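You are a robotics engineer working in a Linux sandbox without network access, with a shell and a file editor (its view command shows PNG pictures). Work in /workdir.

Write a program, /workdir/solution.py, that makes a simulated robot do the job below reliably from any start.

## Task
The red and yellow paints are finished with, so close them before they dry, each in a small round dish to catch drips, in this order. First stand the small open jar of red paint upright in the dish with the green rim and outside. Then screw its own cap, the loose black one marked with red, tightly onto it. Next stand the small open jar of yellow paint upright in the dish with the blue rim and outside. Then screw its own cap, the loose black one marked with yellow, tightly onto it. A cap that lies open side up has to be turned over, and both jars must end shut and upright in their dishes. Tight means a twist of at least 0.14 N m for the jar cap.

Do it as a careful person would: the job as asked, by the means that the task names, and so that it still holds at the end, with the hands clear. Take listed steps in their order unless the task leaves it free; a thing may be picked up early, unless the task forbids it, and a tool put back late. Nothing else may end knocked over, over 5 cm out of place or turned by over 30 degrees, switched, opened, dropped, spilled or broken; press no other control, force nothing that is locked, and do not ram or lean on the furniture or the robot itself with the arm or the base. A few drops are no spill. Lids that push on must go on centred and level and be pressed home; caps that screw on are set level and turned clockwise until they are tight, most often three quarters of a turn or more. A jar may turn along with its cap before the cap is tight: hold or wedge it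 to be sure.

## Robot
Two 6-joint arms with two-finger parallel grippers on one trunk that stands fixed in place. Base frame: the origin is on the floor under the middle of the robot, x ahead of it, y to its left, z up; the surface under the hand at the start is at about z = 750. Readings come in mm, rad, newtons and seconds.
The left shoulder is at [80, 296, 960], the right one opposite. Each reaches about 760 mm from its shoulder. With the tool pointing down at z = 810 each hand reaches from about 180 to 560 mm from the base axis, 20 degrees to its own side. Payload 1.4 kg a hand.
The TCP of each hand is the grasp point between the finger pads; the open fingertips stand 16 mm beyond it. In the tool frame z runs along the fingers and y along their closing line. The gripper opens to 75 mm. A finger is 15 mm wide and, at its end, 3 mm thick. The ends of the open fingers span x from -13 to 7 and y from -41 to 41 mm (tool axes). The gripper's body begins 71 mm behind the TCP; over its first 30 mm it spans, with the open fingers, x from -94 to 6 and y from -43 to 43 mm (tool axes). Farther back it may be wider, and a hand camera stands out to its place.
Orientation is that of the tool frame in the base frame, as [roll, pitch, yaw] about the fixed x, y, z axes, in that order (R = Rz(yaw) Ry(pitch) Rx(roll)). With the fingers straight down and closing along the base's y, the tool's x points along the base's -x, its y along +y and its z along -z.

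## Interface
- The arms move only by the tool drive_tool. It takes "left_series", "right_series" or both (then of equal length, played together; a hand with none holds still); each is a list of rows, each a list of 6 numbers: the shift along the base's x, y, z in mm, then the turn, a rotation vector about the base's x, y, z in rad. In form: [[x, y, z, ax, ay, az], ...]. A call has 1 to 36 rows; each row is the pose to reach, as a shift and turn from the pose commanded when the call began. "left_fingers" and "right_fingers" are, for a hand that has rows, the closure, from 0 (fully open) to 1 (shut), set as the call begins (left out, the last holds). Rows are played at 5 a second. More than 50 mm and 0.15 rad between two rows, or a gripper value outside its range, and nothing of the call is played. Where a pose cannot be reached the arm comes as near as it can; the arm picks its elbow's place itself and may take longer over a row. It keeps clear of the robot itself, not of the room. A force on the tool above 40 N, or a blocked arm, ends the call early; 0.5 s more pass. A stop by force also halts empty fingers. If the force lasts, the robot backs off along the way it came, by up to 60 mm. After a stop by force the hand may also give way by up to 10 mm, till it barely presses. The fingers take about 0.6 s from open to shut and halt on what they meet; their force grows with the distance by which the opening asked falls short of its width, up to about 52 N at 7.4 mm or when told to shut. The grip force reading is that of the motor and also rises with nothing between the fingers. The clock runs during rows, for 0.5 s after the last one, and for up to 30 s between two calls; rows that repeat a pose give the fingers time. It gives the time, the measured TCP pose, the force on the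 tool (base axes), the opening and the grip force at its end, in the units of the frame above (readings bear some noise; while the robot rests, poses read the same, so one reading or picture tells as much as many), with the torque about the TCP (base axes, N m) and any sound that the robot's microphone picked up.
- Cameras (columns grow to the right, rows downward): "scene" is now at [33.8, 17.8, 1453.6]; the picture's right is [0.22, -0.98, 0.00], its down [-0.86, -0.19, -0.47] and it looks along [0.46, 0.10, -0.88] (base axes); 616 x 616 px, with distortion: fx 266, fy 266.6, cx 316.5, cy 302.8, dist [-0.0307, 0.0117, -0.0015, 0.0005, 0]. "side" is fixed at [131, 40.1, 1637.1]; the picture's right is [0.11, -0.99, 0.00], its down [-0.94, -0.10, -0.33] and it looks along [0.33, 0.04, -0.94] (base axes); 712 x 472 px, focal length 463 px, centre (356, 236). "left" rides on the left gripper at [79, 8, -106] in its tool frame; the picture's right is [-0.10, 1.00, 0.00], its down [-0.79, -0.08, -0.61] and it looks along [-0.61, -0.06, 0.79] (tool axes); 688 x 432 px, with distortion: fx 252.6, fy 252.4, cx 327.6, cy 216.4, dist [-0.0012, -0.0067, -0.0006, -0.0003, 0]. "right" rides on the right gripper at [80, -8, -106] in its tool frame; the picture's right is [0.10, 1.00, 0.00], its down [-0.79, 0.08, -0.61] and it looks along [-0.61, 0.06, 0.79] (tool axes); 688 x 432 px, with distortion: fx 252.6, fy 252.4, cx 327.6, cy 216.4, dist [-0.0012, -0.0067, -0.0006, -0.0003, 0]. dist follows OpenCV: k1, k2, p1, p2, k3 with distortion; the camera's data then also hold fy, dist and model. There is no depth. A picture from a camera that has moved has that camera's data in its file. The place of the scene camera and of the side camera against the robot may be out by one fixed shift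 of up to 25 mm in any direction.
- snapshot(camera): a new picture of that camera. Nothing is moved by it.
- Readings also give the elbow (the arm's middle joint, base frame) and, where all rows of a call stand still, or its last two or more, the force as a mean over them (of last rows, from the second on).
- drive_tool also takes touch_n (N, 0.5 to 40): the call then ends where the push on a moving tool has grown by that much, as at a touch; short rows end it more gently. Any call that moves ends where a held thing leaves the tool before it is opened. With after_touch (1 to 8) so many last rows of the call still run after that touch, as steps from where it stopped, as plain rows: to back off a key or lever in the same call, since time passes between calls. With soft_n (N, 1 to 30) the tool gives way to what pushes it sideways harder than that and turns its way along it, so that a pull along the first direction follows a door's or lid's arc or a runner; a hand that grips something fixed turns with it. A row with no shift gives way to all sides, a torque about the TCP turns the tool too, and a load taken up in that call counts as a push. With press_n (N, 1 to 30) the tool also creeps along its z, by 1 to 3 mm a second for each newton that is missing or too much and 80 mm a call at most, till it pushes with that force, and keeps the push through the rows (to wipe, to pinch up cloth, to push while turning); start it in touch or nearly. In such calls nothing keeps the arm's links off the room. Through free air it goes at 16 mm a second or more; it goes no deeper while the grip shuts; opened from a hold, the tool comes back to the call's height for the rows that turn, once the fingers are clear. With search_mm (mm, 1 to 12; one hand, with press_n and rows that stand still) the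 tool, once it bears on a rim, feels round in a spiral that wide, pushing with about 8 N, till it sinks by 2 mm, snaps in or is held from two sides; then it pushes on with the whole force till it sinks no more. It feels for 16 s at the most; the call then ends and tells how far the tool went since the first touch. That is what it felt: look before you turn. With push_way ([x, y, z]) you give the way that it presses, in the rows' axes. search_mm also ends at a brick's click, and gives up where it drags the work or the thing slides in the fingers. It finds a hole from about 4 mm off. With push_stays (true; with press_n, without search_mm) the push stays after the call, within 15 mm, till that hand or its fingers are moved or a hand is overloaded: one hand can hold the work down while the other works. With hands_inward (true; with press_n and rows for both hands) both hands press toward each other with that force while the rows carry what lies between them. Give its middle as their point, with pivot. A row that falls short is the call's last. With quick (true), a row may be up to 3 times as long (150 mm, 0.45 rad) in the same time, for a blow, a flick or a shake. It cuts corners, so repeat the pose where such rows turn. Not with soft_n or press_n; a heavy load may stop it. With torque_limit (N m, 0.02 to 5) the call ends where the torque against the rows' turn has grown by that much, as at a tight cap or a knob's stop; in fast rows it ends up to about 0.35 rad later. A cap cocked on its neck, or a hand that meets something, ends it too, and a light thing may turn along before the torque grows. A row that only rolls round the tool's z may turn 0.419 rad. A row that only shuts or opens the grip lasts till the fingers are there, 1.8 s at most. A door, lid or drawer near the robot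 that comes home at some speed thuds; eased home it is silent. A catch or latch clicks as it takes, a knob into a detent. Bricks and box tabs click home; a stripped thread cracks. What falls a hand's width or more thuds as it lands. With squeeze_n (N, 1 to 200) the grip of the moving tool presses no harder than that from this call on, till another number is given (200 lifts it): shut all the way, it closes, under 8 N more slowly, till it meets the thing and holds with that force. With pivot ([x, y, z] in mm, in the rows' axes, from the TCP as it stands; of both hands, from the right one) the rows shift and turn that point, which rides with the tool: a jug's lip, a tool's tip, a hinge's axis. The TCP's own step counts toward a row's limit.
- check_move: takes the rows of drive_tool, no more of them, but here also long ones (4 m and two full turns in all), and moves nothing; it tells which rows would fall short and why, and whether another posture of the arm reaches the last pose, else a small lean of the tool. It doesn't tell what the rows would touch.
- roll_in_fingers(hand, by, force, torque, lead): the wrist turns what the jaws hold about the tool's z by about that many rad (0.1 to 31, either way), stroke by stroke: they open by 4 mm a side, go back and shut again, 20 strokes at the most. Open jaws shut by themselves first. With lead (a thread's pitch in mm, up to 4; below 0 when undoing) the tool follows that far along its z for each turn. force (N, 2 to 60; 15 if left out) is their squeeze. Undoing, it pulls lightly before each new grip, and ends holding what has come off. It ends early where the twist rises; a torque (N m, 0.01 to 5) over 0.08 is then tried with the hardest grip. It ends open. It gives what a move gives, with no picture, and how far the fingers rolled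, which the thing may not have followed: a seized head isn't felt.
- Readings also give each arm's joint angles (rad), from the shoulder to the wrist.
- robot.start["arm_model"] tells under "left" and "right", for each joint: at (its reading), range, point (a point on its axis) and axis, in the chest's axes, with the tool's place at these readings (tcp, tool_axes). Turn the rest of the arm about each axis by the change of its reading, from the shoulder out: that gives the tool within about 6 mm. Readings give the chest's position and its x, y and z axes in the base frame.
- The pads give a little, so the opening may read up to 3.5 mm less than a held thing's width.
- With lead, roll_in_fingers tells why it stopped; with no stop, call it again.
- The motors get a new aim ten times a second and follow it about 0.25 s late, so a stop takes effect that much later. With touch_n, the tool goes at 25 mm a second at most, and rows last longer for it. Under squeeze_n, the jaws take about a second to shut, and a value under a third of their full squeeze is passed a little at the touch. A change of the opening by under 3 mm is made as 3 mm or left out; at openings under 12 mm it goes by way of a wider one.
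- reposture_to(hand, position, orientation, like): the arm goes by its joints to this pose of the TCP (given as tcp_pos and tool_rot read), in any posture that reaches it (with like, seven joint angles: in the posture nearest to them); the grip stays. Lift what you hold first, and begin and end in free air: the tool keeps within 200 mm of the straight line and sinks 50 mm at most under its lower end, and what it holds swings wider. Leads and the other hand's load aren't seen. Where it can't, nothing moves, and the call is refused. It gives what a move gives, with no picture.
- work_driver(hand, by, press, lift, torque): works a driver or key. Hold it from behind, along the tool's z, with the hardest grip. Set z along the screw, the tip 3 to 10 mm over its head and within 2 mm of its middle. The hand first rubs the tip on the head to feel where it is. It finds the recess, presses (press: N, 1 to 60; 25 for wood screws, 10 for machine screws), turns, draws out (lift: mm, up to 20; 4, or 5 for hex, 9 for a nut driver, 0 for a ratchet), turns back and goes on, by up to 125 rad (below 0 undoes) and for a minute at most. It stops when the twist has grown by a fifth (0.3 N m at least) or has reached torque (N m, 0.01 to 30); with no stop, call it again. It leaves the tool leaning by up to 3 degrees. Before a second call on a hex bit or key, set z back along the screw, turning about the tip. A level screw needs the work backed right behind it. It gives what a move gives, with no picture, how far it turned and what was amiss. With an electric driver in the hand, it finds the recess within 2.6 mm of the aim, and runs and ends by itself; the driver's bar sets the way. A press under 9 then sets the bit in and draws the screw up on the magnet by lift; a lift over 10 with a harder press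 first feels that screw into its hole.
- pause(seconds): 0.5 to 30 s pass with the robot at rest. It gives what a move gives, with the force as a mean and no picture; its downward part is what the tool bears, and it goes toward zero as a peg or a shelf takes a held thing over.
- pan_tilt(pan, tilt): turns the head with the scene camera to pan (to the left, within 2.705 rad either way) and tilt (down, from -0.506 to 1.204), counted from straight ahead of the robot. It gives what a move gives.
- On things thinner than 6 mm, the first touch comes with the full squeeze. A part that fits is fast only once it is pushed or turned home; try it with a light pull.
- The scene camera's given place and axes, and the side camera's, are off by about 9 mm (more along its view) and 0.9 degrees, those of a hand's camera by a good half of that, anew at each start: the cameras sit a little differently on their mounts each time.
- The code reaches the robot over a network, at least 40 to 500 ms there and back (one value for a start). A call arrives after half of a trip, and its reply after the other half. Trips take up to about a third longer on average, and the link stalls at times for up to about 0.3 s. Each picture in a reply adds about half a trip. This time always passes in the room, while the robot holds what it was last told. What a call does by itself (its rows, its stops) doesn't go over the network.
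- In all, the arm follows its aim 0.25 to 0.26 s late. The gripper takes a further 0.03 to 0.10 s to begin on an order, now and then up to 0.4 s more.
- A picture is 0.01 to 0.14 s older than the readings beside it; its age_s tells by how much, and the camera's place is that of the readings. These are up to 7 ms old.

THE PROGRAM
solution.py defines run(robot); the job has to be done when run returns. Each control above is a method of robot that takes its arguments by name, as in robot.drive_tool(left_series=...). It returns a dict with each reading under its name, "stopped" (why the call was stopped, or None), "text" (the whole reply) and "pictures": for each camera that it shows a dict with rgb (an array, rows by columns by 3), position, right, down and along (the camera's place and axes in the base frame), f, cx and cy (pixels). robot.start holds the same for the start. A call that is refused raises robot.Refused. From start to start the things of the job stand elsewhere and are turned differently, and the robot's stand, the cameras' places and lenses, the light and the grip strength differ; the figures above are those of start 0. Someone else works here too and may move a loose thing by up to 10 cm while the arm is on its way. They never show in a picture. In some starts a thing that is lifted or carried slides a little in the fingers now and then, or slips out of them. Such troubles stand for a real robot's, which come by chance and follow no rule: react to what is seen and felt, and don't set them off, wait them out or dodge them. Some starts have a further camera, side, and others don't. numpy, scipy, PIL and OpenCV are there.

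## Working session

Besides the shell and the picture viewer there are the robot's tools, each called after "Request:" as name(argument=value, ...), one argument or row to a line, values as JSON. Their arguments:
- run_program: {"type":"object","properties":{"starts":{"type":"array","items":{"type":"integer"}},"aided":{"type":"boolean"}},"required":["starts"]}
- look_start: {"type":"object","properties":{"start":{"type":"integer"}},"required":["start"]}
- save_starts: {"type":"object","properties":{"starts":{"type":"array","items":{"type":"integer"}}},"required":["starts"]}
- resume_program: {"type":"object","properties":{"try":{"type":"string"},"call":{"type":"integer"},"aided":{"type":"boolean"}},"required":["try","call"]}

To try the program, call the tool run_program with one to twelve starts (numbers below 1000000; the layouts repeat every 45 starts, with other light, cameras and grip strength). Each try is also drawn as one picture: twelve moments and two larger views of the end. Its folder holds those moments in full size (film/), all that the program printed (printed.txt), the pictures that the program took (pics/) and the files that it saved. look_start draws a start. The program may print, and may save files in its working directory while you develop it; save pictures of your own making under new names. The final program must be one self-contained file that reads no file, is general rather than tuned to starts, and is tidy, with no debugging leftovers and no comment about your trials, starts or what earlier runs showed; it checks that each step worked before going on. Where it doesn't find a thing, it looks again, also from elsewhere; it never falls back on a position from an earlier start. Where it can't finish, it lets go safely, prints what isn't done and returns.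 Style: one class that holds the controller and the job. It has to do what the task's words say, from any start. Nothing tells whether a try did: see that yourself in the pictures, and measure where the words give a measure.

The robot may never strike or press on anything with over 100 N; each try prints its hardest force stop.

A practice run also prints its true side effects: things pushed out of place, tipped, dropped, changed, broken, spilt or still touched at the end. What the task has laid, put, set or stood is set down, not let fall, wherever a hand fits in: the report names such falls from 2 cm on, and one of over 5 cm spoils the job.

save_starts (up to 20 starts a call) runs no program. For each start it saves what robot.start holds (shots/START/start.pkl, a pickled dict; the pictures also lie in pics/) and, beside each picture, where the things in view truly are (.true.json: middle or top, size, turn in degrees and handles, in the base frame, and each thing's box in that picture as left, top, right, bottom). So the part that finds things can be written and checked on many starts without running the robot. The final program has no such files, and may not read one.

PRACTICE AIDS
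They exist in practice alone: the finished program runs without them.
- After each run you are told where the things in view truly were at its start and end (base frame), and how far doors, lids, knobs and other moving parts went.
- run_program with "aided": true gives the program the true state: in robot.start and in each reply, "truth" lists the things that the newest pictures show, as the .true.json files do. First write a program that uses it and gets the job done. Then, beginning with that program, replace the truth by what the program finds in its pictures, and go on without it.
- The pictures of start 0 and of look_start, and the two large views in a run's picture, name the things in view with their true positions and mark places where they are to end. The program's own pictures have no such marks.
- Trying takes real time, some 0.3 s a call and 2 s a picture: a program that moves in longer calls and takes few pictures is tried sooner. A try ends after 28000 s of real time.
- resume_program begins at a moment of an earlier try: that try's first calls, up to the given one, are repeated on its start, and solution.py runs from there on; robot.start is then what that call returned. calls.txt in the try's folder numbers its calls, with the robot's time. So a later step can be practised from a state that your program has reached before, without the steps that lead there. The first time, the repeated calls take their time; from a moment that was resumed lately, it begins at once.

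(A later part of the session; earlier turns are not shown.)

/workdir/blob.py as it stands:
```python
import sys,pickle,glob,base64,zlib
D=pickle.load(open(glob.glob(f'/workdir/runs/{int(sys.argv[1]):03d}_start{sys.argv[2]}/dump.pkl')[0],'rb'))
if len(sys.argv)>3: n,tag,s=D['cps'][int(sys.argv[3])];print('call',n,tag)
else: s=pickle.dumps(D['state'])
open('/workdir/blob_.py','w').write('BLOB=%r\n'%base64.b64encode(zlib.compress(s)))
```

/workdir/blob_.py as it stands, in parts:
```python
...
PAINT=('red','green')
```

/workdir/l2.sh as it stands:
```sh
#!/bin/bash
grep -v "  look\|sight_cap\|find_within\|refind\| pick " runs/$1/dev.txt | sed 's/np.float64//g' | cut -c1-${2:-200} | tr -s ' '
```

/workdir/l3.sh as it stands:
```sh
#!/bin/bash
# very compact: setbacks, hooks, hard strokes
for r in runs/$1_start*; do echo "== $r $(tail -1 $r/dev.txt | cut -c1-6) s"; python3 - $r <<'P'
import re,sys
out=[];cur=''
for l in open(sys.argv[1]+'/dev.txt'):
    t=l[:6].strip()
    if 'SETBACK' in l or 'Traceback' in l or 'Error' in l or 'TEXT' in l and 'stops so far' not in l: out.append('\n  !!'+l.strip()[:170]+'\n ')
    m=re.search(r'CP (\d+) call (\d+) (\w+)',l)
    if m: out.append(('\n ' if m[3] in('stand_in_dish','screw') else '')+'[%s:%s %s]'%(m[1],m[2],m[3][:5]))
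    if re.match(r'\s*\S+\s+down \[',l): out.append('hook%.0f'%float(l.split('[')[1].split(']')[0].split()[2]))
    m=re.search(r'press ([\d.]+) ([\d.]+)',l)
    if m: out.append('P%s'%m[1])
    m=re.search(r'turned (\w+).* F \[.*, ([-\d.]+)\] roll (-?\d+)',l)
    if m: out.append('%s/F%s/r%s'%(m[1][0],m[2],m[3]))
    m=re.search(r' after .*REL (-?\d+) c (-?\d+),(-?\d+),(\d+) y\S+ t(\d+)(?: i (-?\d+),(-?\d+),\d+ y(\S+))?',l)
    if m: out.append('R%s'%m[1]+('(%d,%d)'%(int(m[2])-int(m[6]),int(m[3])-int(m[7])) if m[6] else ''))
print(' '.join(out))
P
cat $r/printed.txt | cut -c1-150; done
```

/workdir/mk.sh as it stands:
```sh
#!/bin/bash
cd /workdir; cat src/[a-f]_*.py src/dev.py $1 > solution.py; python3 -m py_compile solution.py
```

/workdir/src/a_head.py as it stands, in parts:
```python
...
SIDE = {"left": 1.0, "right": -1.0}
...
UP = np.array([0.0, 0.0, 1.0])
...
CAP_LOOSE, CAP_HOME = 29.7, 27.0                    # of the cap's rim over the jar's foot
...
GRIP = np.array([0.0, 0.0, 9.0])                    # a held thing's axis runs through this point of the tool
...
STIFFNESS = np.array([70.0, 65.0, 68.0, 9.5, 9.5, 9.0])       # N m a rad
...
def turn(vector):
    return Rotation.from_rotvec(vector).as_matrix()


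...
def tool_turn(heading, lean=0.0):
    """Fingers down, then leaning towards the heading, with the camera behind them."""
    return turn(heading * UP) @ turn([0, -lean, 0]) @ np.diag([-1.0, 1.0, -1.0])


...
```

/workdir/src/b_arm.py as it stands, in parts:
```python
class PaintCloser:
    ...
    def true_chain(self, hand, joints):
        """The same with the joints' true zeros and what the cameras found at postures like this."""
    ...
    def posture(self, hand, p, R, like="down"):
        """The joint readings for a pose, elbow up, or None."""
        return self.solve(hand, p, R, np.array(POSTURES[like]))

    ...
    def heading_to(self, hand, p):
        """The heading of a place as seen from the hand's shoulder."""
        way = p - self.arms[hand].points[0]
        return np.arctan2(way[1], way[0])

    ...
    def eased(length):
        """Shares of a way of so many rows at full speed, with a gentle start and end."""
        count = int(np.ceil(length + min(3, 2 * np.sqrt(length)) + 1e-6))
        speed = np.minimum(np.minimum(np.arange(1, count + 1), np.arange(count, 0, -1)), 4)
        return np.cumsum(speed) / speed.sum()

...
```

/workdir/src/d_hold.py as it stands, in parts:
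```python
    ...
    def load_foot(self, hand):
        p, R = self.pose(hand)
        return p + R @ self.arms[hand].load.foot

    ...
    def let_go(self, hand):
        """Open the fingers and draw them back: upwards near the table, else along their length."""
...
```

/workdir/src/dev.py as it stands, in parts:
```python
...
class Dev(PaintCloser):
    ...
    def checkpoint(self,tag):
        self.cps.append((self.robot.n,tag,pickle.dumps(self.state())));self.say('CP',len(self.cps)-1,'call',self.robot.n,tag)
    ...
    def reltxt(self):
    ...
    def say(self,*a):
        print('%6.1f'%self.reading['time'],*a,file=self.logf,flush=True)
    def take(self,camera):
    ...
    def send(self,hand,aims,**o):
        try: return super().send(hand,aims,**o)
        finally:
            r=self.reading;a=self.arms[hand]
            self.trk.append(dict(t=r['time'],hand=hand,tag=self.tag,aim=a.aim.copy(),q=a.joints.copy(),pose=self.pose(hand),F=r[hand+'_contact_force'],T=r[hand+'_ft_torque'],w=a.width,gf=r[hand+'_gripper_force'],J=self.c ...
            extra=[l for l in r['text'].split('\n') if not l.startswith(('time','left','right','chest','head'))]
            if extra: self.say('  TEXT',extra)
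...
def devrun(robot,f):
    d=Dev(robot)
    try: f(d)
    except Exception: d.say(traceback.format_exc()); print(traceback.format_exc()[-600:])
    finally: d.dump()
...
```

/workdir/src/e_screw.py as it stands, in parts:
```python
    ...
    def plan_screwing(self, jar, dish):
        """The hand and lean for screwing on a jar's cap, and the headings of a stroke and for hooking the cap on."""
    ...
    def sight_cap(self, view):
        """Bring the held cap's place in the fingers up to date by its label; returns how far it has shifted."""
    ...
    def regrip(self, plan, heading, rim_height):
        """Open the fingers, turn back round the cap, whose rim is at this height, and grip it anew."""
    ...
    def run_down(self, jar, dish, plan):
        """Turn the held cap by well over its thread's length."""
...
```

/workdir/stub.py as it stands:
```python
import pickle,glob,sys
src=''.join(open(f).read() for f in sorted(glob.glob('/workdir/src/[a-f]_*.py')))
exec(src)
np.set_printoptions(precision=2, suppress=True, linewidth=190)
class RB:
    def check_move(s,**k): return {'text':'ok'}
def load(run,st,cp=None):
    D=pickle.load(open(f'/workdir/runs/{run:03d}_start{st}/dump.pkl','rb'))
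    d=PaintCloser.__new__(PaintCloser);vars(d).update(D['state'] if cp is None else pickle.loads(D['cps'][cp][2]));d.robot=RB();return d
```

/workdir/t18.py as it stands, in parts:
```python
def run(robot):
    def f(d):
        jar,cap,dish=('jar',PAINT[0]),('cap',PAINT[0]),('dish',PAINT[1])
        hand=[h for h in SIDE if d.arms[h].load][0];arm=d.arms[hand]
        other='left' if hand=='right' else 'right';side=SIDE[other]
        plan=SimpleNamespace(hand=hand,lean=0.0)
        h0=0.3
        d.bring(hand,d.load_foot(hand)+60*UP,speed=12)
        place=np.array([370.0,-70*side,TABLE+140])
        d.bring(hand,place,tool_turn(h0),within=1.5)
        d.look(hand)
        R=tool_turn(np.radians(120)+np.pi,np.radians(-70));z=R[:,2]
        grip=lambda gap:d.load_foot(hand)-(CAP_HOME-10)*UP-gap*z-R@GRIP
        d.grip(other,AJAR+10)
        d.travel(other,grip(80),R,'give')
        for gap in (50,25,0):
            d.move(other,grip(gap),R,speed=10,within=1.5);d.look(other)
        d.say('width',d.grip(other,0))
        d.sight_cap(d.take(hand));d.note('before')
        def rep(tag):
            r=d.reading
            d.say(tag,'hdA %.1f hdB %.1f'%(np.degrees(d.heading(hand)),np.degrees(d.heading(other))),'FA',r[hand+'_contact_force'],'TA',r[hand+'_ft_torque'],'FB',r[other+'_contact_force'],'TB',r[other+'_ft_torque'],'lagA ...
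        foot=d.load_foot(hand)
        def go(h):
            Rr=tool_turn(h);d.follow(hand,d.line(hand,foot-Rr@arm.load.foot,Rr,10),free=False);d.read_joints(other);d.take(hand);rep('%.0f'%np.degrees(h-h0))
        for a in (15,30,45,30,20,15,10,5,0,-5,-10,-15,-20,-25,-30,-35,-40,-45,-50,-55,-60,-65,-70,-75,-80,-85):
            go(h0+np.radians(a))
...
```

Request:
run_program(
  starts=[2,3,1,8],
  aided=true,
)

```text
start 2: the program ran to its end; ended at 1798 s after 1165 calls; force stops 0; side effects: none; picture: runs/045_start2/film.png
truly, at the start (base frame, mm): 
truly, at the end (base frame, mm): paint jar middle [388.0, 94.0, 776.0], turned -81.0 degrees; mixing dish middle [391.0, 81.0, 765.0], turned -176.0 degrees; paint jar middle [296.0, -126.0, 776.0], turned -10.0 degrees; mixing dish middle [296.0, -137.0, 765.0], turned 107.0 degrees; jar cap middle [296.0, -126.0, 791.0], turned -68.0 degrees; number block middle [549.0, 404.0, 767.0], turned -95.0 degrees; number block middle [545.0, 342.0, 767.0], turned -78.0 degrees; jar cap middle [388.0, 94.0, 791.0], turned -152.0 degrees; number block middle [549.0, 280.0, 767.0], turned -93.0 degrees; fine brush middle [601.0, -385.0, 759.0], turned 0.0 degrees; round brush middle [601.0, -363.0, 760.0], turned 0.0 degrees; thick brush middle [601.0, -407.0, 761.0], turned 0.0 degrees; letter block middle [610.0, 410.0, 767.0], turned -83.0 degrees
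Setback: the red cap does not get tight.
The red paint stands in the green dish, shut with at least 0.15 N m.
Setback: the yellow cap does not get tight.
Setback: the yellow cap does not get tight.
Not done: the yellow paint is not tightly shut in the blue dish.

start 3: the program ran to its end; ended at 990 s after 548 calls; force stops 0; side effects: none; picture: runs/045_start3/film.png
truly, at the start (base frame, mm): 
truly, at the end (base frame, mm): paint jar middle [397.0, 96.0, 776.0], turned -4.0 degrees; mixing dish middle [395.0, 91.0, 765.0], turned -137.0 degrees; paint jar middle [603.0, -15.0, 768.0], turned -90.0 degrees; mixing dish middle [348.0, -44.0, 765.0], turned -83.0 degrees; number block middle [495.0, 392.0, 767.0], turned -78.0 degrees; number block middle [499.0, 454.0, 767.0], turned -95.0 degrees; number block middle [499.0, 330.0, 767.0], turned -93.0 degrees; jar cap middle [397.0, 96.0, 791.0], turned 8.0 degrees; fine brush middle [551.0, -335.0, 759.0], turned 0.0 degrees; thick brush middle [551.0, -357.0, 761.0], turned 0.0 degrees; letter block middle [564.0, 398.0, 767.0], turned -99.0 degrees; round brush middle [551.0, -313.0, 760.0], turned 0.0 degrees; letter block middle [560.0, 460.0, 767.0], turned -83.0 degrees; letter block middle [560.0, 336.0, 767.0], turned -86.0 degrees; crayon middle [530.0, 255.0, 754.0], turned 3.0 degrees; crayon middle [536.0, 231.0, 754.0], turned -4.0 degrees
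Setback: the red cap does not get tight.
Setback: the red cap does not get tight.
Setback: the red cap does not get tight.
Not done: the red paint is not tightly shut in the green dish.
Not done: the yellow paint is not tightly shut in the blue dish.

start 1: the program ran to its end; ended at 1457 s after 1122 calls; force stops 0; side effects: none; picture: runs/045_start1/film.png
truly, at the start (base frame, mm): 
truly, at the end (base frame, mm): paint jar middle [400.0, 124.0, 776.0], turned 50.0 degrees; mixing dish middle [406.0, 112.0, 765.0], turned 49.0 degrees; paint jar middle [322.0, -131.0, 776.0], turned -16.0 degrees; mixing dish middle [328.0, -143.0, 765.0], turned -149.0 degrees; jar cap middle [322.0, -131.0, 791.0], turned 105.0 degrees; jar cap middle [400.0, 124.0, 791.0], turned 60.0 degrees; number block middle [549.0, 404.0, 767.0], turned -95.0 degrees; number block middle [545.0, 342.0, 767.0], turned -78.0 degrees; fine brush middle [601.0, -385.0, 759.0], turned 0.0 degrees; round brush middle [601.0, -363.0, 760.0], turned 0.0 degrees; number block middle [549.0, 280.0, 767.0], turned -93.0 degrees; thick brush middle [601.0, -407.0, 761.0], turned 0.0 degrees; brush rest middle [645.0, -385.0, 758.0], turned -90.0 degrees
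The red paint stands in the green dish, shut with at least 0.15 N m.
Setback: the yellow cap does not get tight.
Setback: the yellow cap does not get tight.
Setback: the yellow cap does not get tight.
Not done: the yellow paint is not tightly shut in the blue dish.

start 8: the program ran to its end; ended at 1066 s after 861 calls; force stops 0; side effects: none; picture: runs/045_start8/film.png
truly, at the start (base frame, mm): 
truly, at the end (base frame, mm): paint jar middle [328.0, 92.0, 776.0], turned 40.0 degrees; mixing dish middle [322.0, 90.0, 765.0], turned -79.0 degrees; paint jar middle [653.0, -115.0, 768.0], turned -90.0 degrees; mixing dish middle [318.0, -170.0, 765.0], turned -147.0 degrees; jar cap middle [328.0, 92.0, 791.0], turned 128.0 degrees; number block middle [549.0, 354.0, 767.0], turned -95.0 degrees; number block middle [545.0, 292.0, 767.0], turned -78.0 degrees; number block middle [549.0, 230.0, 767.0], turned -93.0 degrees; letter block middle [610.0, 360.0, 767.0], turned -83.0 degrees; fine brush middle [601.0, -435.0, 759.0], turned 0.0 degrees; round brush middle [601.0, -413.0, 760.0], turned 0.0 degrees; letter block middle [614.0, 298.0, 767.0], turned -99.0 degrees; thick brush middle [601.0, -457.0, 761.0], turned 0.0 degrees
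Setback: the red cap does not get tight.
Setback: the red cap does not get tight.
Setback: the red cap does not get tight.
Not done: the red paint is not tightly shut in the green dish.
Not done: the yellow paint is not tightly shut in the blue dish.
```

```bash
cd /workdir && ./l3.sh 045
```

```text
== runs/045_start1 1453.2 s

 [0:32 stand] [1:79 ready] [2:86 hand_] [3:123 put_o] hook-6 
 [4:139 screw] R-179(-3,6) R34(-2,2) R29(-1,0) P21.5 T/F0.0/r0 R14(-8,5) P22.5 F/F31.6/r-13 R10(-8,8) P22.5 F/F31.6/r-18 R10(-6,11) 
 [5:212 stand] [6:437 ready] [7:445 hand_] [8:487 put_o] hook-7 
 [9:506 screw] R-68(-1,6) R143(-3,5) R137(-1,5) P25.5 F/F31.9/r13 R123(1,6) P25.5 F/F31.1/r15 R124(-1,8) P25.5 F/F30.5/r10 R124(-3,10) P25.5 F/F30.9/r10 R124(-4,12) P25.5 F/F30.9/r12 R121(-5,12) 
  !!874.8 SETBACK the yellow cap does not get tight
  [10:613 free_] 
 [11:772 screw] R121(2,8) R121(1,2) R121(-2,-1) P25.5 F/F29.8/r13 R121(-3,2) P25.5 F/F31.6/r13 R121(-4,4) P25.5 F/F31.7/r8 R121(-6,5) P25.5 F/F29.9/r10 R121(-6,7) P25.5 F/F31.1/r6 R121(-7,10) 
  !!1160.3 SETBACK the yellow cap does not get tight
  [12:866 free_] 
 [13:1025 screw] R121(-4,4) R121(0,1) R121(-1,0) P25.5 F/F31.1/r10 R121(-1,4) P25.5 F/F31.9/r4 R121(-2,6) P25.5 F/F30.9/r9 R121(-5,10) P25.5 F/F30.8/r9 R121(-5,10) P25.5 F/F31.5/r11 R121(-6,12) 
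  !!1453.2 SETBACK the yellow cap does not get tight
  [14:1121 free_]
The red paint stands in the green dish, shut with at least 0.15 N m.
Setback: the yellow cap does not get tight.
Setback: the yellow cap does not get tight.
Setback: the yellow cap does not get tight.
Not done: the yellow paint is not tightly shut in the blue dish.
== runs/045_start2 1793.9 s

 [0:32 stand] [1:79 ready] [2:86 hand_] [3:124 put_o] hook-7 
 [4:145 screw] R177(6,2) R22(3,4) R-50(0,2) R-51(0,4) P22.0 F/F31.1/r-23 R-70(1,5) P22.0 F/F31.1/r-21 R-70(1,5) P21.9 F/F31.4/r-15 R-71(0,7) P22.1 F/F31.0/r-14 R-70(0,10) P22.3 F/F29.8/r-20 R-71(0,12) 
  !!566.5 SETBACK the red cap does not get tight
  [5:261 free_] 
 [6:314 screw] R-71(2,7) R-70(3,3) R-70(0,0) P21.8 F/F30.7/r-22 R-70(0,2) P21.7 F/F29.5/r-19 R-70(0,4) P22.0 T/F0.5/r0 R-70(-8,8) P22.9 F/F31.8/r-17 R-70(-6,10) P22.8 F/F31.7/r-18 R-71(-2,13) 
 [7:414 stand] [8:689 ready] [9:700 hand_] [10:738 put_o] hook-7 
 [11:751 screw] R110(1,-3) R-41(1,1) R-44(1,1) P25.5 F/F31.0/r16 R-56(0,3) P25.5 F/F31.1/r13 R-57(-2,4) P25.5 F/F30.3/r13 R-57(-2,7) P25.5 F/F31.2/r14 R-57(-5,10) P25.5 F/F31.7/r15 R-58(-6,12) 
  !!1421.4 SETBACK the yellow cap does not get tight
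  [12:856 free_] 
 [13:1064 screw] R-58(-3,5) R-58(-1,2) R-57(0,-1) P25.5 F/F31.2/r9 R-58(-2,3) P25.5 F/F30.0/r11 R-58(-1,4) P25.5 F/F29.9/r12 R-58(0,6) P25.5 F/F30.7/r14 R-58(0,9) P25.5 F/F30.6/r9 R-58(0,11) 
  !!1793.9 SETBACK the yellow cap does not get tight
  [14:1164 free_]
Setback: the red cap does not get tight.
The red paint stands in the green dish, shut with at least 0.15 N m.
Setback: the yellow cap does not get tight.
Setback: the yellow cap does not get tight.
Not done: the yellow paint is not tightly shut in the blue dish.
== runs/045_start3  985.6 s

 [0:32 stand] [1:82 ready] [2:91 hand_] [3:131 put_o] hook-6 
 [4:146 screw] R-178(3,3) R34(1,3) R30(1,0) P21.8 F/F30.6/r-27 R12(0,0) P21.8 F/F30.7/r-24 R12(-1,1) P22.0 F/F30.7/r-30 R11(-2,2) P22.1 F/F29.3/r-24 R12(-3,4) P22.4 F/F30.7/r-20 R12(-2,6) 
  !!460.1 SETBACK the red cap does not get tight
  [5:247 free_] 
 [6:300 screw] R12(0,1) R11(-1,0) R11(1,1) P21.8 F/F30.1/r-25 R12(0,1) P21.8 F/F30.2/r-20 R12(1,2) P21.9 F/F30.3/r-19 R12(0,4) P22.1 F/F30.3/r-20 R12(-1,7) P22.3 F/F30.0/r-19 R12(-2,7) 
  !!719.5 SETBACK the red cap does not get tight
  [7:394 free_] 
 [8:447 screw] R12(0,4) R12(1,1) R12(-1,1) P22.1 F/F29.6/r-25 R12(-2,2) P22.2 F/F30.6/r-23 R12(-1,3) P22.1 F/F30.5/r-18 R11(-1,5) P22.2 F/F31.1/r-23 R12(1,5) P22.0 F/F29.9/r-21 R12(1,5) 
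  !!985.6 SETBACK the red cap does not get tight
  [9:547 free_]
Setback: the red cap does not get tight.
Setback: the red cap does not get tight.
Setback: the red cap does not get tight.
Not done: the red paint is not tightly shut in the green dish.
Not done: the yellow paint is not tightly shut in the blue dish.
== runs/045_start8 1061.9 s

 [0:32 stand] [1:216 ready] [2:230 hand_] [3:271 put_o] hook-6 
 [4:287 screw] R-54(4,2) R151(3,2) R107(1,0) P25.5 F/F31.3/r-24 R87(2,2) P25.5 F/F30.9/r-11 R87(3,5) P25.5 F/F30.6/r-13 R88(7,6) P25.5 F/F30.3/r-14 R88(7,6) P25.5 F/F30.8/r-11 R88(8,5) 
  !!490.6 SETBACK the red cap does not get tight
  [5:387 free_] 
 [6:527 screw] R88(5,2) R88(4,-2) R88(4,1) P25.5 F/F30.7/r-13 R87(6,5) P25.5 F/F30.5/r-11 R88(8,6) P25.5 F/F31.2/r-14 R87(8,7) P25.5 F/F30.2/r-14 R88(11,7) P25.5 F/F30.5/r-19 R88(12,5) 
  !!780.1 SETBACK the red cap does not get tight
  [7:632 free_] 
 [8:763 screw] R88(11,3) R87(8,2) R88(6,3) P25.5 F/F30.8/r-20 R87(6,4) P25.5 F/F31.2/r-15 R88(8,2) P25.5 F/F31.1/r-21 R88(8,1) P25.5 F/F31.0/r-18 R87(9,1) P25.5 F/F30.5/r-25 R88(6,2) 
  !!1061.9 SETBACK the red cap does not get tight
  [9:860 free_]
Setback: the red cap does not get tight.
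Setback: the red cap does not get tight.
Setback: the red cap does not get tight.
Not done: the red paint is not tightly shut in the green dish.
Not done: the yellow paint is not tightly shut in the blue dish.
```

```bash
cd /workdir && cat > t20.py <<'EOF'
def run(robot):
    def f(d):
        jar,cap,dish=('jar',PAINT[0]),('cap',PAINT[0]),('dish',PAINT[1])
        plan=d.plan_screwing(jar,dish)
        d.run_down(jar,dish,plan);d.checkpoint('down')
    devrun(robot,f)
EOF
python3 blob.py 45 1 9; echo "PAINT=('yellow','blue')" >> blob_.py; ./mk.sh "blob_.py t20.py"; grep -h "turned\| after" runs/039_start[23]/dev.txt | head -8 | cut -c1-150;  grep -h "turned" runs/035_start11/dev.txt | cut -c1-130
```

```text
call 506 screw
 327.7   turned None [401.59  76.77  36.61] hd -112.4 tilt [-0.4  0.8] F [4.0, -1.9, 10.6] roll -7 30.6 
 329.2   after [398.75  80.44  38.5 ] hd -112.7 tilt [ 0.3 -0.3] F [0.3, 1.2, -1.1] roll -2 30.6 v30 REL 178 c 395,83,794 y120 t0 i 392,81,765 y-169 t
 357.7   turned None [395.31  80.28  34.45] hd -112.6 tilt [ 0.1 -0.4] F [3.2, -0.6, 9.5] roll -3 30.9 
 359.2   after [395.62  80.05  35.86] hd -112.5 tilt [ 0.1 -0.5] F [-1.4, 0.4, 0.4] roll -5 30.9 v33 REL 22 c 392,83,792 y-39 t0 i 392,81,765 y-169 t0
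 396.2   turned None [395.27  82.29  34.06] hd -112.2 tilt [ 0.5 -0. ] F [1.9, -0.1, 10.4] roll -10 31.3 
 397.7   after [395.96  80.5   35.81] hd -112.9 tilt [-0.1 -0.3] F [0.0, 1.7, 0.6] roll -5 31.3 v36 REL -50 c 392,84,792 y161 t0 i 392,81,765 y-169 t0
 427.2   turned None [395.77  80.51  34.2 ] hd -112.6 tilt [0.1 0.2] F [2.4, -1.2, 10.8] roll -8 31.3 
 428.8   after [396.31  81.36  35.14] hd -112.9 tilt [ 0.3 -0.4] F [-3.6, 3.2, 0.6] roll -2 31.3 v39 REL -50 c 393,84,791 y1 t0 i 392,81,765 y-170 t0 
 418.7   turned twist 0.019 [295.83  43.95  35.29] hd -126.0 tilt [0.5 1.4] F [2.2, -2.0, 8.9] roll -6 30.7 
 449.7   turned twist 0.055 [290.92  48.83  33.48] hd -125.8 tilt [0.4 0.6] F [0.5, -2.4, 8.0] roll -10 31.2 
 488.2   turned twist 0.064 [292.13  49.82  33.83] hd -125.5 tilt [0.3 0.2] F [2.5, -1.7, 9.6] roll -11 31.2 
 513.5   turned twist 0.176 [288.42  57.02  26.93] hd -67.0 tilt [ 1.7 -0.1] F [0.8, -1.2, 31.6] roll -22 31.2 
 535.2   turned twist 0.154 [290.95  59.76  26.09] hd -67.3 tilt [ 1.7 -1. ] F [0.6, -0.3, 34.6] roll -20 31.2 
 923.9   turned twist 0.005 [ 263.48 -150.78   35.79] hd -43.2 tilt [-1.3 -0.1] F [3.6, 2.1, 8.7] roll 4 30.7 
 954.9   turned twist 0.023 [ 256.7  -156.23   35.21] hd -43.1 tilt [-0.5 -0.1] F [1.8, 1.1, 8.3] roll 6 31.2 
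 993.0   turned twist 0.089 [ 254.36 -159.37   34.41] hd -42.9 tilt [0.2 0.7] F [0.7, 1.6, 8.7] roll 13 31.2 
1022.4   turned twist 0.116 [ 254.02 -160.41   34.07] hd -42.8 tilt [0.  0.8] F [2.0, 1.6, 9.5] roll 16 31.2 
1047.2   turned twist 0.190 [ 249.22 -160.12   30.38] hd 15.8 tilt [0.5 1.2] F [0.4, 1.5, 32.7] roll 25 31.2 
1068.6   turned twist 0.206 [ 244.67 -159.89   30.81] hd 16.0 tilt [0.7 1.1] F [0.4, 2.2, 33.6] roll 27 31.2 
```

Request:
resume_program(
  try="045_start1",
  call=506,
  aided=true,
)

```text
start 1: the program ran to its end; ended at 758 s after 121 calls; force stops 0; side effects: jar yellow/cap is still touched; picture: runs/046_start1/film.png
truly, at the start (base frame, mm): 
truly, at the end (base frame, mm): paint jar middle [400.0, 124.0, 776.0], turned 50.0 degrees; mixing dish middle [406.0, 112.0, 765.0], turned 49.0 degrees; paint jar middle [330.0, -137.0, 776.0], turned 146.0 degrees; mixing dish middle [331.0, -142.0, 765.0], turned -130.0 degrees; jar cap middle [330.0, -137.0, 791.0], turned -78.0 degrees; jar cap middle [569.0, -126.0, 783.0], turned -55.0 degrees; paint jar middle [569.0, -126.0, 768.0], turned -55.0 degrees; jar cap middle [400.0, 124.0, 791.0], turned 60.0 degrees; jar cap middle [622.0, -144.0, 783.0], turned 147.0 degrees; paint jar middle [622.0, -144.0, 768.0], turned 147.0 degrees; paint jar middle [619.0, -66.0, 768.0], turned -91.0 degrees; letter worksheet middle [637.0, -141.0, 750.0], its own corners [[532.0, 7.0, 750.0], [532.0, -290.0, 750.0], [742.0, -290.0, 750.0], [742.0, 7.0, 750.0]], 100% lying open; jar cap middle [613.0, 44.0, 756.0], turned 30.0 degrees; round brush middle [601.0, -363.0, 760.0], turned 0.0 degrees; paint jar middle [689.0, -64.0, 768.0], turned -90.0 degrees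; crayon middle [586.0, 133.0, 754.0], turned -2.0 degrees
```

```bash
cd /workdir && ./l2.sh 046_start1 200
```

```text
 674.3 plan_screwing [('jar', 'yellow'), ('dish', 'blue')] -> namespace(hand='right', lean=(0.0), first=(1.92178115948614), last=(-0.8707456437047871), hooks=[(1.92178115948614), (1.747248234286707), 
 674.3 before [ 328.07 -144.1 37.36] hd 108.5 tilt [-0.2 0.2] F [-0.3, -0.2, 5.5] roll 7 31.1 v0 REL 76 c 340,-132,794 y39 t0 i 331,-142,765 y-130 t0 j 340,-132,776 y-37 t0
 700.9 after [ 322.33 -149.19 37.9 ] hd -49.8 tilt [ 0.2 -0.3] F [-0.4, 0.3, -2.8] roll 8 31.1 v1 REL -71 c 332,-136,794 y-119 t1 i 331,-142,765 y-130 t0 j 332,-136,777 y-48 t1
 717.1 before [ 320.52 -145.84 36.78] hd 110.2 tilt [ 0. -0.2] F [-1.6, -1.5, 1.6] roll 4 30.5 v3 REL -71 c 333,-135,793 y-119 t0 i 331,-142,765 y-130 t0 j 333,-135,776 y-48 t0
 727.6 after [ 320.53 -150.31 38.74] hd -49.8 tilt [-0.1 -0.3] F [1.4, 2.0, -2.2] roll 6 30.5 v4 REL 140 c 330,-137,794 y82 t1 i 331,-142,765 y-130 t0 j 330,-137,779 y-58 t1
 747.1 before [ 318.81 -146.35 35.68] hd 110.1 tilt [ 0.2 -0.2] F [1.0, 0.0, 1.6] roll 2 31.1 v6 REL 140 c 331,-136,791 y82 t0 i 331,-142,765 y-130 t0 j 331,-136,776 y-58 t0
 757.7 after [ 319.69 -150.08 35.96] hd -49.7 tilt [0.1 0. ] F [2.6, 1.2, -0.8] roll 5 31.1 v7 REL 136 c 330,-137,791 y-78 t0 i 331,-142,765 y-130 t0 j 330,-137,776 y146 t0
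 757.7 CP 0 call 121 down
```

```bash
cd /workdir && cat > t21.py <<'EOF'
def run(robot):
    def f(d):
        jar,cap,dish=('jar',PAINT[0]),('cap',PAINT[0]),('dish',PAINT[1])
        hand=[h for h in SIDE if d.arms[h].load][0];arm=d.arms[hand]
        mid=d.heading_to(hand,d.things[jar]);out=turn(mid*UP)[:,0];side=turn(mid*UP)[:,1]
        plan=SimpleNamespace(hand=hand,lean=0.0,first=mid+1.3,last=mid-1.3)
        def go(poses,force,**o):
            path=d.path(hand,poses);aims=[]
            for q in path:
                arm.strain=(np.array(force)/1000)@d.true_chain(hand,q)[2][:3]/STIFFNESS;aims.append(q+arm.strain)
            return d.send(hand,aims+aims[-1:],**o)
        def poses(foot,to,h0,h1,tilt,n):
            o=[]
            for s in d.eased(n):
                R=turn(np.radians(tilt))@tool_turn(h0+s*(h1-h0));o.append((foot+s*(to-foot)-R@arm.load.foot,R))
            return o
        def trial(h0,h1,push,tilt=(0,0,0),lat=np.zeros(3),off=np.zeros(3),tag='',regrip=True):
            if regrip: d.regrip(plan,h0,d.things[jar][2]+CAP_HOME)
            d.sight_cap(d.take(hand));foot=d.load_foot(hand);to=np.r_[(d.things[dish]+off)[:2],d.things[jar][2]+CAP_HOME]
            F=lat-push*UP
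            go(poses(foot,to,h0,h0,(0,0,0),1),[0,0,-3])
            go(poses(to,to,h0,h0,tilt,0.3),[0,0,-0.7*push]);go(poses(to,to,h0,h0,tilt,0.3),F)
            go(poses(to,to,h0,h1,tilt,12*abs(h1-h0)),F);r=d.reading
            d.sight_cap(d.take(hand))
            d.say(tag,push,'tilt',np.round(tilt),'lat',np.round(lat),'F',r[hand+'_contact_force'],'Tz',r[hand+'_ft_torque'][2],'lag',((arm.aim-arm.strain-arm.joints)*1000).round(0),d.reltxt())
            go(poses(to,to,h1,h1,(0,0,0),0.3),[0,0,0])
        def undo(): trial(mid,mid+.7,33,tag='undo',regrip=True)
        trial(mid+.7,mid,18,tag='flat');undo()
        for t in (4*out,-4*out,4*side,-4*side):
            trial(mid+.7,mid,18,tilt=t,tag='tilt',regrip=False);undo()
        for L,w in ((4,out),(4,-out),(7,out),(7,-out),(7,side),(7,-side)):
            trial(mid+.7,mid,18,lat=L*w,off=14*w,tag='wedge',regrip=False);undo()
        d.let_go(hand)
    devrun(robot,f)
EOF
python3 blob.py 46 1 0; echo "PAINT=('yellow','blue')" >> blob_.py; ./mk.sh "blob_.py t21.py"
```

```text
call 121 down
```

Request:
resume_program(
  try="046_start1",
  call=627,
  aided=true,
)

```text
start 1: the program ran to its end; ended at 1092 s after 246 calls; force stops 0; side effects: none; picture: runs/047_start1/film.png
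truly, at the start (base frame, mm): 
truly, at the end (base frame, mm): paint jar middle [400.0, 124.0, 776.0], turned 50.0 degrees; mixing dish middle [406.0, 112.0, 765.0], turned 49.0 degrees; paint jar middle [335.0, -147.0, 776.0], turned 105.0 degrees; mixing dish middle [332.0, -143.0, 765.0], turned -132.0 degrees; jar cap middle [335.0, -147.0, 792.0], turned -77.0 degrees; jar cap middle [569.0, -126.0, 783.0], turned -55.0 degrees; paint jar middle [569.0, -126.0, 768.0], turned -55.0 degrees; jar cap middle [400.0, 124.0, 791.0], turned 60.0 degrees; jar cap middle [622.0, -144.0, 783.0], turned 147.0 degrees; paint jar middle [622.0, -144.0, 768.0], turned 147.0 degrees; paint jar middle [619.0, -66.0, 768.0], turned -91.0 degrees; letter worksheet middle [637.0, -141.0, 750.0], its own corners [[532.0, 7.0, 750.0], [532.0, -290.0, 750.0], [742.0, -290.0, 750.0], [742.0, 7.0, 750.0]], 100% lying open; jar cap middle [613.0, 44.0, 756.0], turned 30.0 degrees; round brush middle [601.0, -363.0, 760.0], turned 0.0 degrees; paint jar middle [689.0, -64.0, 768.0], turned -90.0 degrees; fine brush middle [601.0, -385.0, 759.0], turned 0.0 degrees
```

```bash
cd /workdir && ./l2.sh 047_start1 220
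```

```text
 779.4 flat 18 tilt [0 0 0] lat [0. 0. 0.] F [-0.6, 2.7, 18.2] Tz 0.09 lag [ -7. -13. 3. 13. 6. 13.] v2 REL 131 c 333,-139,791 y-117 t0 i 331,-142,765 y-131 t0 j 333,-139,776 y112 t0
 796.5 undo 33 tilt [0 0 0] lat [0. 0. 0.] F [0.7, 1.7, 32.7] Tz -0.12 lag [ 5. -28. -3. 14. 37. -15.] v5 REL 166 c 333,-140,791 y-78 t2 i 331,-142,765 y-130 t0 j 332,-140,776 y116 t1
 806.0 tilt 18 tilt [3. 2. 0.] lat [0. 0. 0.] F [-0.7, 0.9, 19.4] Tz 0.06 lag [ -3. -11. 3. 14. -11. 12.] v7 REL 136 c 336,-143,792 y-116 t3 i 331,-142,765 y-131 t0 j 336,-142,776 y108 t3
 826.9 undo 33 tilt [0 0 0] lat [0. 0. 0.] F [0.3, 0.8, 32.2] Tz -0.11 lag [ 6. -30. -0. 6. 18. -7.] v10 REL 171 c 334,-145,791 y-79 t1 i 331,-142,765 y-130 t0 j 334,-145,776 y110 t0
 836.4 tilt 18 tilt [-3. -2. -0.] lat [0. 0. 0.] F [-0.5, 1.0, 20.2] Tz 0.09 lag [ 2. -10. 3. -2. 5. 15.] v12 REL 137 c 332,-144,792 y-117 t4 i 331,-142,765 y-130 t0 j 332,-144,776 y106 t3
 853.6 undo 33 tilt [0 0 0] lat [0. 0. 0.] F [0.0, 0.7, 32.5] Tz -0.12 lag [ 3. -32. 3. -3. 26. -19.] v15 REL 173 c 331,-143,791 y-79 t1 i 331,-142,765 y-130 t0 j 331,-143,776 y108 t1
 863.1 tilt 18 tilt [-2. 3. 0.] lat [0. 0. 0.] F [-2.6, -1.5, 19.4] Tz 0.05 lag [ -3. -10. 1. 3. 1. 17.] v17 REL 137 c 333,-142,792 y-117 t4 i 331,-142,765 y-130 t0 j 332,-142,777 y106 t4
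 881.7 undo 33 tilt [0 0 0] lat [0. 0. 0.] F [0.7, 1.3, 32.4] Tz -0.1 lag [ 4. -31. 1. -0. 29. -18.] v20 REL 172 c 331,-143,791 y-79 t1 i 331,-142,765 y-130 t0 j 331,-143,776 y109 t1
 891.2 tilt 18 tilt [ 2. -3. -0.] lat [0. 0. 0.] F [-1.3, 0.4, 18.9] Tz 0.08 lag [-1. -9. -1. -7. -1. 18.] v22 REL 139 c 330,-145,792 y-116 t3 i 331,-142,765 y-130 t0 j 331,-145,776 y105 t2
 908.4 undo 33 tilt [0 0 0] lat [0. 0. 0.] F [0.9, 0.8, 33.5] Tz -0.11 lag [ 4. -32. -1. 0. 27. -19.] v25 REL 174 c 331,-144,791 y-79 t1 i 331,-142,765 y-130 t0 j 331,-144,776 y107 t1
 917.9 wedge 18 tilt [0 0 0] lat [3. 2. 0.] F [-5.7, -3.5, 18.1] Tz 0.07 lag [ -1. -13. 1. -0. -3. 12.] v27 REL 140 c 342,-137,791 y-116 t1 i 331,-142,765 y-130 t0 j 342,-137,776 y104 t1
 937.4 undo 33 tilt [0 0 0] lat [0. 0. 0.] F [0.3, 2.2, 31.2] Tz -0.1 lag [ 4. -29. 2. 41. 26. -6.] v30 REL 174 c 341,-137,791 y-77 t2 i 331,-142,765 y-130 t0 j 342,-137,776 y109 t1
 947.2 wedge 18 tilt [0 0 0] lat [-3. -2. -0.] F [1.4, 2.2, 17.6] Tz 0.05 lag [ 1. -7. -2. 36. 2. 21.] v32 REL 142 c 331,-147,791 y-115 t2 i 331,-142,765 y-131 t0 j 331,-146,776 y103 t2
 965.9 undo 33 tilt [0 0 0] lat [0. 0. 0.] F [0.3, 1.1, 32.3] Tz -0.15 lag [ 4. -29. -11. -13. 17. -15.] v35 REL 177 c 326,-149,791 y-78 t2 i 331,-143,765 y-130 t0 j 326,-149,776 y105 t2
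 975.6 wedge 18 tilt [0 0 0] lat [6. 4. 0.] F [-6.4, -3.7, 16.9] Tz 0.08 lag [ 0. -10. -0. 15. -11. 17.] v37 REL 140 c 345,-136,791 y-116 t0 i 332,-142,765 y-131 t0 j 345,-136,776 y104 t0
 995.7 undo 33 tilt [0 0 0] lat [0. 0. 0.] F [1.9, 2.0, 30.7] Tz -0.11 lag [ 6. -28. 3. 42. 25. -7.] v40 REL 175 c 343,-137,791 y-77 t1 i 332,-142,765 y-131 t0 j 343,-137,776 y108 t1
1005.5 wedge 18 tilt [0 0 0] lat [-6. -4. -0.] F [3.8, 4.0, 17.9] Tz 0.05 lag [ -3. -9. -10. -2. 1. 20.] v42 REL 138 c 322,-152,791 y-115 t1 j 322,-152,776 y107 t0
1024.0 undo 33 tilt [0 0 0] lat [0. 0. 0.] F [-1.2, 0.6, 31.1] Tz -0.13 lag [ 3. -34. -6. -17. 16. -18.] v45 REL 172 c 326,-149,791 y-78 t2 i 332,-142,765 y-131 t0 j 325,-150,776 y110 t2
1033.8 wedge 18 tilt [0 0 0] lat [-4. 6. 0.] F [2.0, -4.0, 19.5] Tz 0.05 lag [-10. -13. -3. -3. 9. 6.] v47 REL 145 c 320,-134,791 y-116 t1 i 331,-142,765 y-132 t0 j 320,-134,776 y99 t1
1057.7 undo 33 tilt [0 0 0] lat [0. 0. 0.] F [0.5, 1.7, 33.1] Tz -0.12 lag [ 4. -32. 2. -3. 40. -21.] v50 REL -180 c 329,-141,791 y-78 t2 i 331,-142,765 y-132 t0 j 328,-141,776 y102 t2
1067.2 wedge 18 tilt [0 0 0] lat [ 4. -6. -0.] F [-4.9, 4.9, 19.0] Tz 0.03 lag [ 2. -8. -3. 7. -8. 21.] v52 REL 142 c 340,-154,791 y-115 t0 i 331,-143,765 y-132 t0 j 340,-154,776 y103 t0
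1085.7 undo 33 tilt [0 0 0] lat [0. 0. 0.] F [1.1, 0.2, 33.1] Tz -0.13 lag [ 12. -26. -7. 14. 2. -5.] v55 REL 178 c 337,-148,791 y-77 t1 i 332,-143,765 y-132 t0 j 337,-148,776 y105 t0
```

```bash
cd /workdir && python3 - <<'EOF'
s=open('t18.py').read()
s=s.replace("h0=0.3","h0=-0.3*side*-1*-1 if 0 else 0.3*-side").replace("np.radians(120)+np.pi","np.radians(-120*side)+np.pi")
s=s[:s.index("        for a in (15")]+'''        for a in (15,30,20,15,*np.arange(12,-40,-3)):
            go(h0+np.radians(a))
            if abs(d.reading[hand+'_ft_torque'][2])>0.5: break
    devrun(robot,f)
'''
s=s.replace("'FA',r[hand+'_contact_force'],'TA',r[hand+'_ft_torque'],'FB',r[other+'_contact_force'],'TB',r[other+'_ft_torque'],'lagA',((arm.aim-arm.joints)*1000).round(0),d.reltxt())","'TA',r[hand+'_ft_torque'][2],'TB',r[other+'_ft_torque'][2],'lagA %.0f'%((arm.aim-arm.joints)[5]*1000),d.reltxt()[:12])")
open('t18.py','w').write(s)
EOF
./mk.sh "blob_.py t18.py"
```

```text
(no output)
```

Request:
resume_program(
  try="046_start1",
  call=627,
  aided=true,
)

```text
start 1: the program ran to its end; ended at 766 s after 4 calls; force stops 0; side effects: jar yellow/cap is still touched; picture: runs/048_start1/film.png
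truly, at the start (base frame, mm): 
truly, at the end (base frame, mm): paint jar middle [400.0, 124.0, 776.0], turned 50.0 degrees; mixing dish middle [406.0, 112.0, 765.0], turned 49.0 degrees; paint jar middle [374.0, -55.0, 880.0], turned 178.0 degrees; mixing dish middle [331.0, -142.0, 765.0], turned -130.0 degrees; jar cap middle [374.0, -55.0, 895.0], turned -45.0 degrees; jar cap middle [400.0, 124.0, 791.0], turned 60.0 degrees; jar cap middle [569.0, -126.0, 783.0], turned -55.0 degrees; paint jar middle [569.0, -126.0, 768.0], turned -55.0 degrees; paint jar middle [619.0, -66.0, 768.0], turned -91.0 degrees; jar cap middle [622.0, -144.0, 783.0], turned 147.0 degrees; jar cap middle [613.0, 44.0, 756.0], turned 30.0 degrees; paint jar middle [622.0, -144.0, 768.0], turned 147.0 degrees; letter worksheet middle [637.0, -141.0, 750.0], its own corners [[532.0, 7.0, 750.0], [532.0, -290.0, 750.0], [742.0, -290.0, 750.0], [742.0, 7.0, 750.0]], 100% lying open; crayon middle [586.0, 133.0, 754.0], turned -2.0 degrees; crayon middle [580.0, 157.0, 754.0], turned 2.0 degrees; paint jar middle [689.0, -64.0, 768.0], turned -90.0 degrees
Traceback (most recent call last):
  File "solution.py", line 1471, in devrun
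    try: f(d)
         ~^^^
  File "solution.py", line 1501, in f
    d.travel(other,grip(80),R,'give')
    ~~~~~~~~^^^^^^^^^^^^^^^^^^^^^^^^^
  File "solution.py", line 606, in travel
    raise Setback(f"the {hand} arm cannot reach {np.round(p)}")
<run_path>.Setback: the left arm cannot reach [411.   1. 903.]
```

```bash
cd /workdir && ./l2.sh 048_start1 220
```

```text
 765.5 Traceback (most recent call last):
 File "solution.py", line 1471, in devrun
 try: f(d)
 ~^^^
 File "solution.py", line 1501, in f
 d.travel(other,grip(80),R,'give')
 ~~~~~~~~^^^^^^^^^^^^^^^^^^^^^^^^^
 File "solution.py", line 606, in travel
 raise Setback(f"the {hand} arm cannot reach {np.round(p)}")
<run_path>.Setback: the left arm cannot reach [411. 1. 903.]
```

```bash
cd /workdir && cat > x.py <<'EOF'
from stub import *
d=load(46,1,0)
for hd in (120,125,130):
 for ln in (-70,-65):
  R=tool_turn(np.radians(-hd)+np.pi,np.radians(ln));z=R[:,2]
  print(hd,ln,[d.posture('left',np.array([370,-70,873.])-g*z-R@GRIP,R,'give') for g in (0,60)])
EOF
./py x.py
```

```text
120 -70 [array([0.43, 1.03, 1.34, 0.92, 0.33, 1.5 ]), array([0.31, 1.11, 1.11, 1.39, 0.36, 1.17])]
120 -65 [array([0.44, 0.99, 1.35, 0.92, 0.41, 1.53]), array([0.32, 1.03, 1.16, 1.31, 0.43, 1.26])]
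125 -70 [array([0.43, 1.17, 1.07, 1.27, 0.34, 1.26]), None]
125 -65 [array([0.44, 1.11, 1.12, 1.21, 0.42, 1.33]), None]
130 -70 [None, None]
130 -65 [None, None]
```

```bash
cd /workdir && sed -i 's/grip(80)/grip(60)/; s/for gap in (50,25,0)/for gap in (40,20,0)/' t18.py && ./mk.sh "blob_.py t18.py"
```

```text
(no output)
```

Request:
resume_program(
  try="046_start1",
  call=627,
  aided=true,
)

```text
start 1: the program ran to its end; ended at 827 s after 51 calls; force stops 0; side effects: jar yellow is still touched; jar yellow/cap is still touched; picture: runs/049_start1/film.png
truly, at the start (base frame, mm): 
truly, at the end (base frame, mm): paint jar middle [400.0, 124.0, 776.0], turned 50.0 degrees; mixing dish middle [406.0, 112.0, 765.0], turned 49.0 degrees; paint jar middle [371.0, -55.0, 881.0], turned 177.0 degrees; mixing dish middle [331.0, -142.0, 765.0], turned -130.0 degrees; jar cap middle [371.0, -55.0, 896.0], turned -71.0 degrees; jar cap middle [400.0, 124.0, 791.0], turned 60.0 degrees; jar cap middle [569.0, -126.0, 783.0], turned -55.0 degrees; paint jar middle [569.0, -126.0, 768.0], turned -55.0 degrees; paint jar middle [619.0, -66.0, 768.0], turned -91.0 degrees; jar cap middle [622.0, -144.0, 783.0], turned 147.0 degrees; jar cap middle [613.0, 44.0, 756.0], turned 30.0 degrees; paint jar middle [622.0, -144.0, 768.0], turned 147.0 degrees; crayon middle [586.0, 133.0, 754.0], turned -2.0 degrees; letter worksheet middle [637.0, -141.0, 750.0], its own corners [[532.0, 7.0, 750.0], [532.0, -290.0, 750.0], [742.0, -290.0, 750.0], [742.0, 7.0, 750.0]], 100% lying open; crayon middle [580.0, 157.0, 754.0], turned 2.0 degrees; crayon middle [586.0, 181.0, 754.0], turned -4.0 degrees
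```

```bash
cd /workdir && ./l2.sh 049_start1 220
```

```text
 780.9 width 30.8
 780.9 before [368.68 -69.71 139.97] hd -17.4 tilt [0.1 0.1] F [-1.4, -2.8, -1.0] roll -1 31.1 v4 REL 137 c 373,-54,896 y-45 t0 j 373,-54,880 y178 t0
 784.2 15 hdA -2.4 hdB 60.0 TA -0.07 TB 0.03 lagA -6 v5 REL 152 c
 787.5 30 hdA 12.7 hdB 60.0 TA -0.07 TB 0.03 lagA -3 v6 REL 167 c
 790.5 20 hdA 3.3 hdB 59.8 TA 0.07 TB -0.04 lagA 15 v7 REL 158 c
 792.8 15 hdA -1.5 hdB 59.8 TA 0.09 TB -0.01 lagA 20 v8 REL 153 c
 794.9 12 hdA -4.8 hdB 59.8 TA 0.07 TB -0.02 lagA 15 v9 REL 150 c
 797.1 9 hdA -7.7 hdB 59.8 TA 0.1 TB -0.04 lagA 16 v10 REL 147 
 799.2 6 hdA -10.6 hdB 59.8 TA 0.05 TB 0.0 lagA 19 v11 REL 144 
 801.3 3 hdA -13.6 hdB 59.8 TA 0.07 TB -0.02 lagA 19 v12 REL 141 
 803.4 0 hdA -16.6 hdB 59.7 TA 0.08 TB -0.09 lagA 19 v13 REL 138 
 805.6 -3 hdA -19.2 hdB 59.7 TA 0.18 TB -0.07 lagA 25 v14 REL 135 
 807.7 -6 hdA -22.1 hdB 59.6 TA 0.17 TB -0.13 lagA 27 v15 REL 133 
 810.1 -9 hdA -24.9 hdB 59.6 TA 0.17 TB -0.15 lagA 29 v16 REL 130 
 812.5 -12 hdA -28.0 hdB 59.7 TA 0.15 TB -0.16 lagA 29 v17 REL 127 
 814.8 -15 hdA -30.6 hdB 59.6 TA 0.2 TB -0.25 lagA 36 v18 REL 125 
 817.2 -18 hdA -33.6 hdB 59.7 TA 0.31 TB -0.19 lagA 34 v19 REL 122 
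 819.5 -21 hdA -36.2 hdB 59.7 TA 0.28 TB -0.28 lagA 43 v20 REL 120 
 821.9 -24 hdA -39.3 hdB 59.6 TA 0.31 TB -0.28 lagA 38 v21 REL 116 
 824.2 -27 hdA -42.2 hdB 59.6 TA 0.3 TB -0.27 lagA 41 v22 REL 114 
 826.6 -30 hdA -43.8 hdB 59.6 TA 0.56 TB -0.54 lagA 64 v23 REL 112 
```

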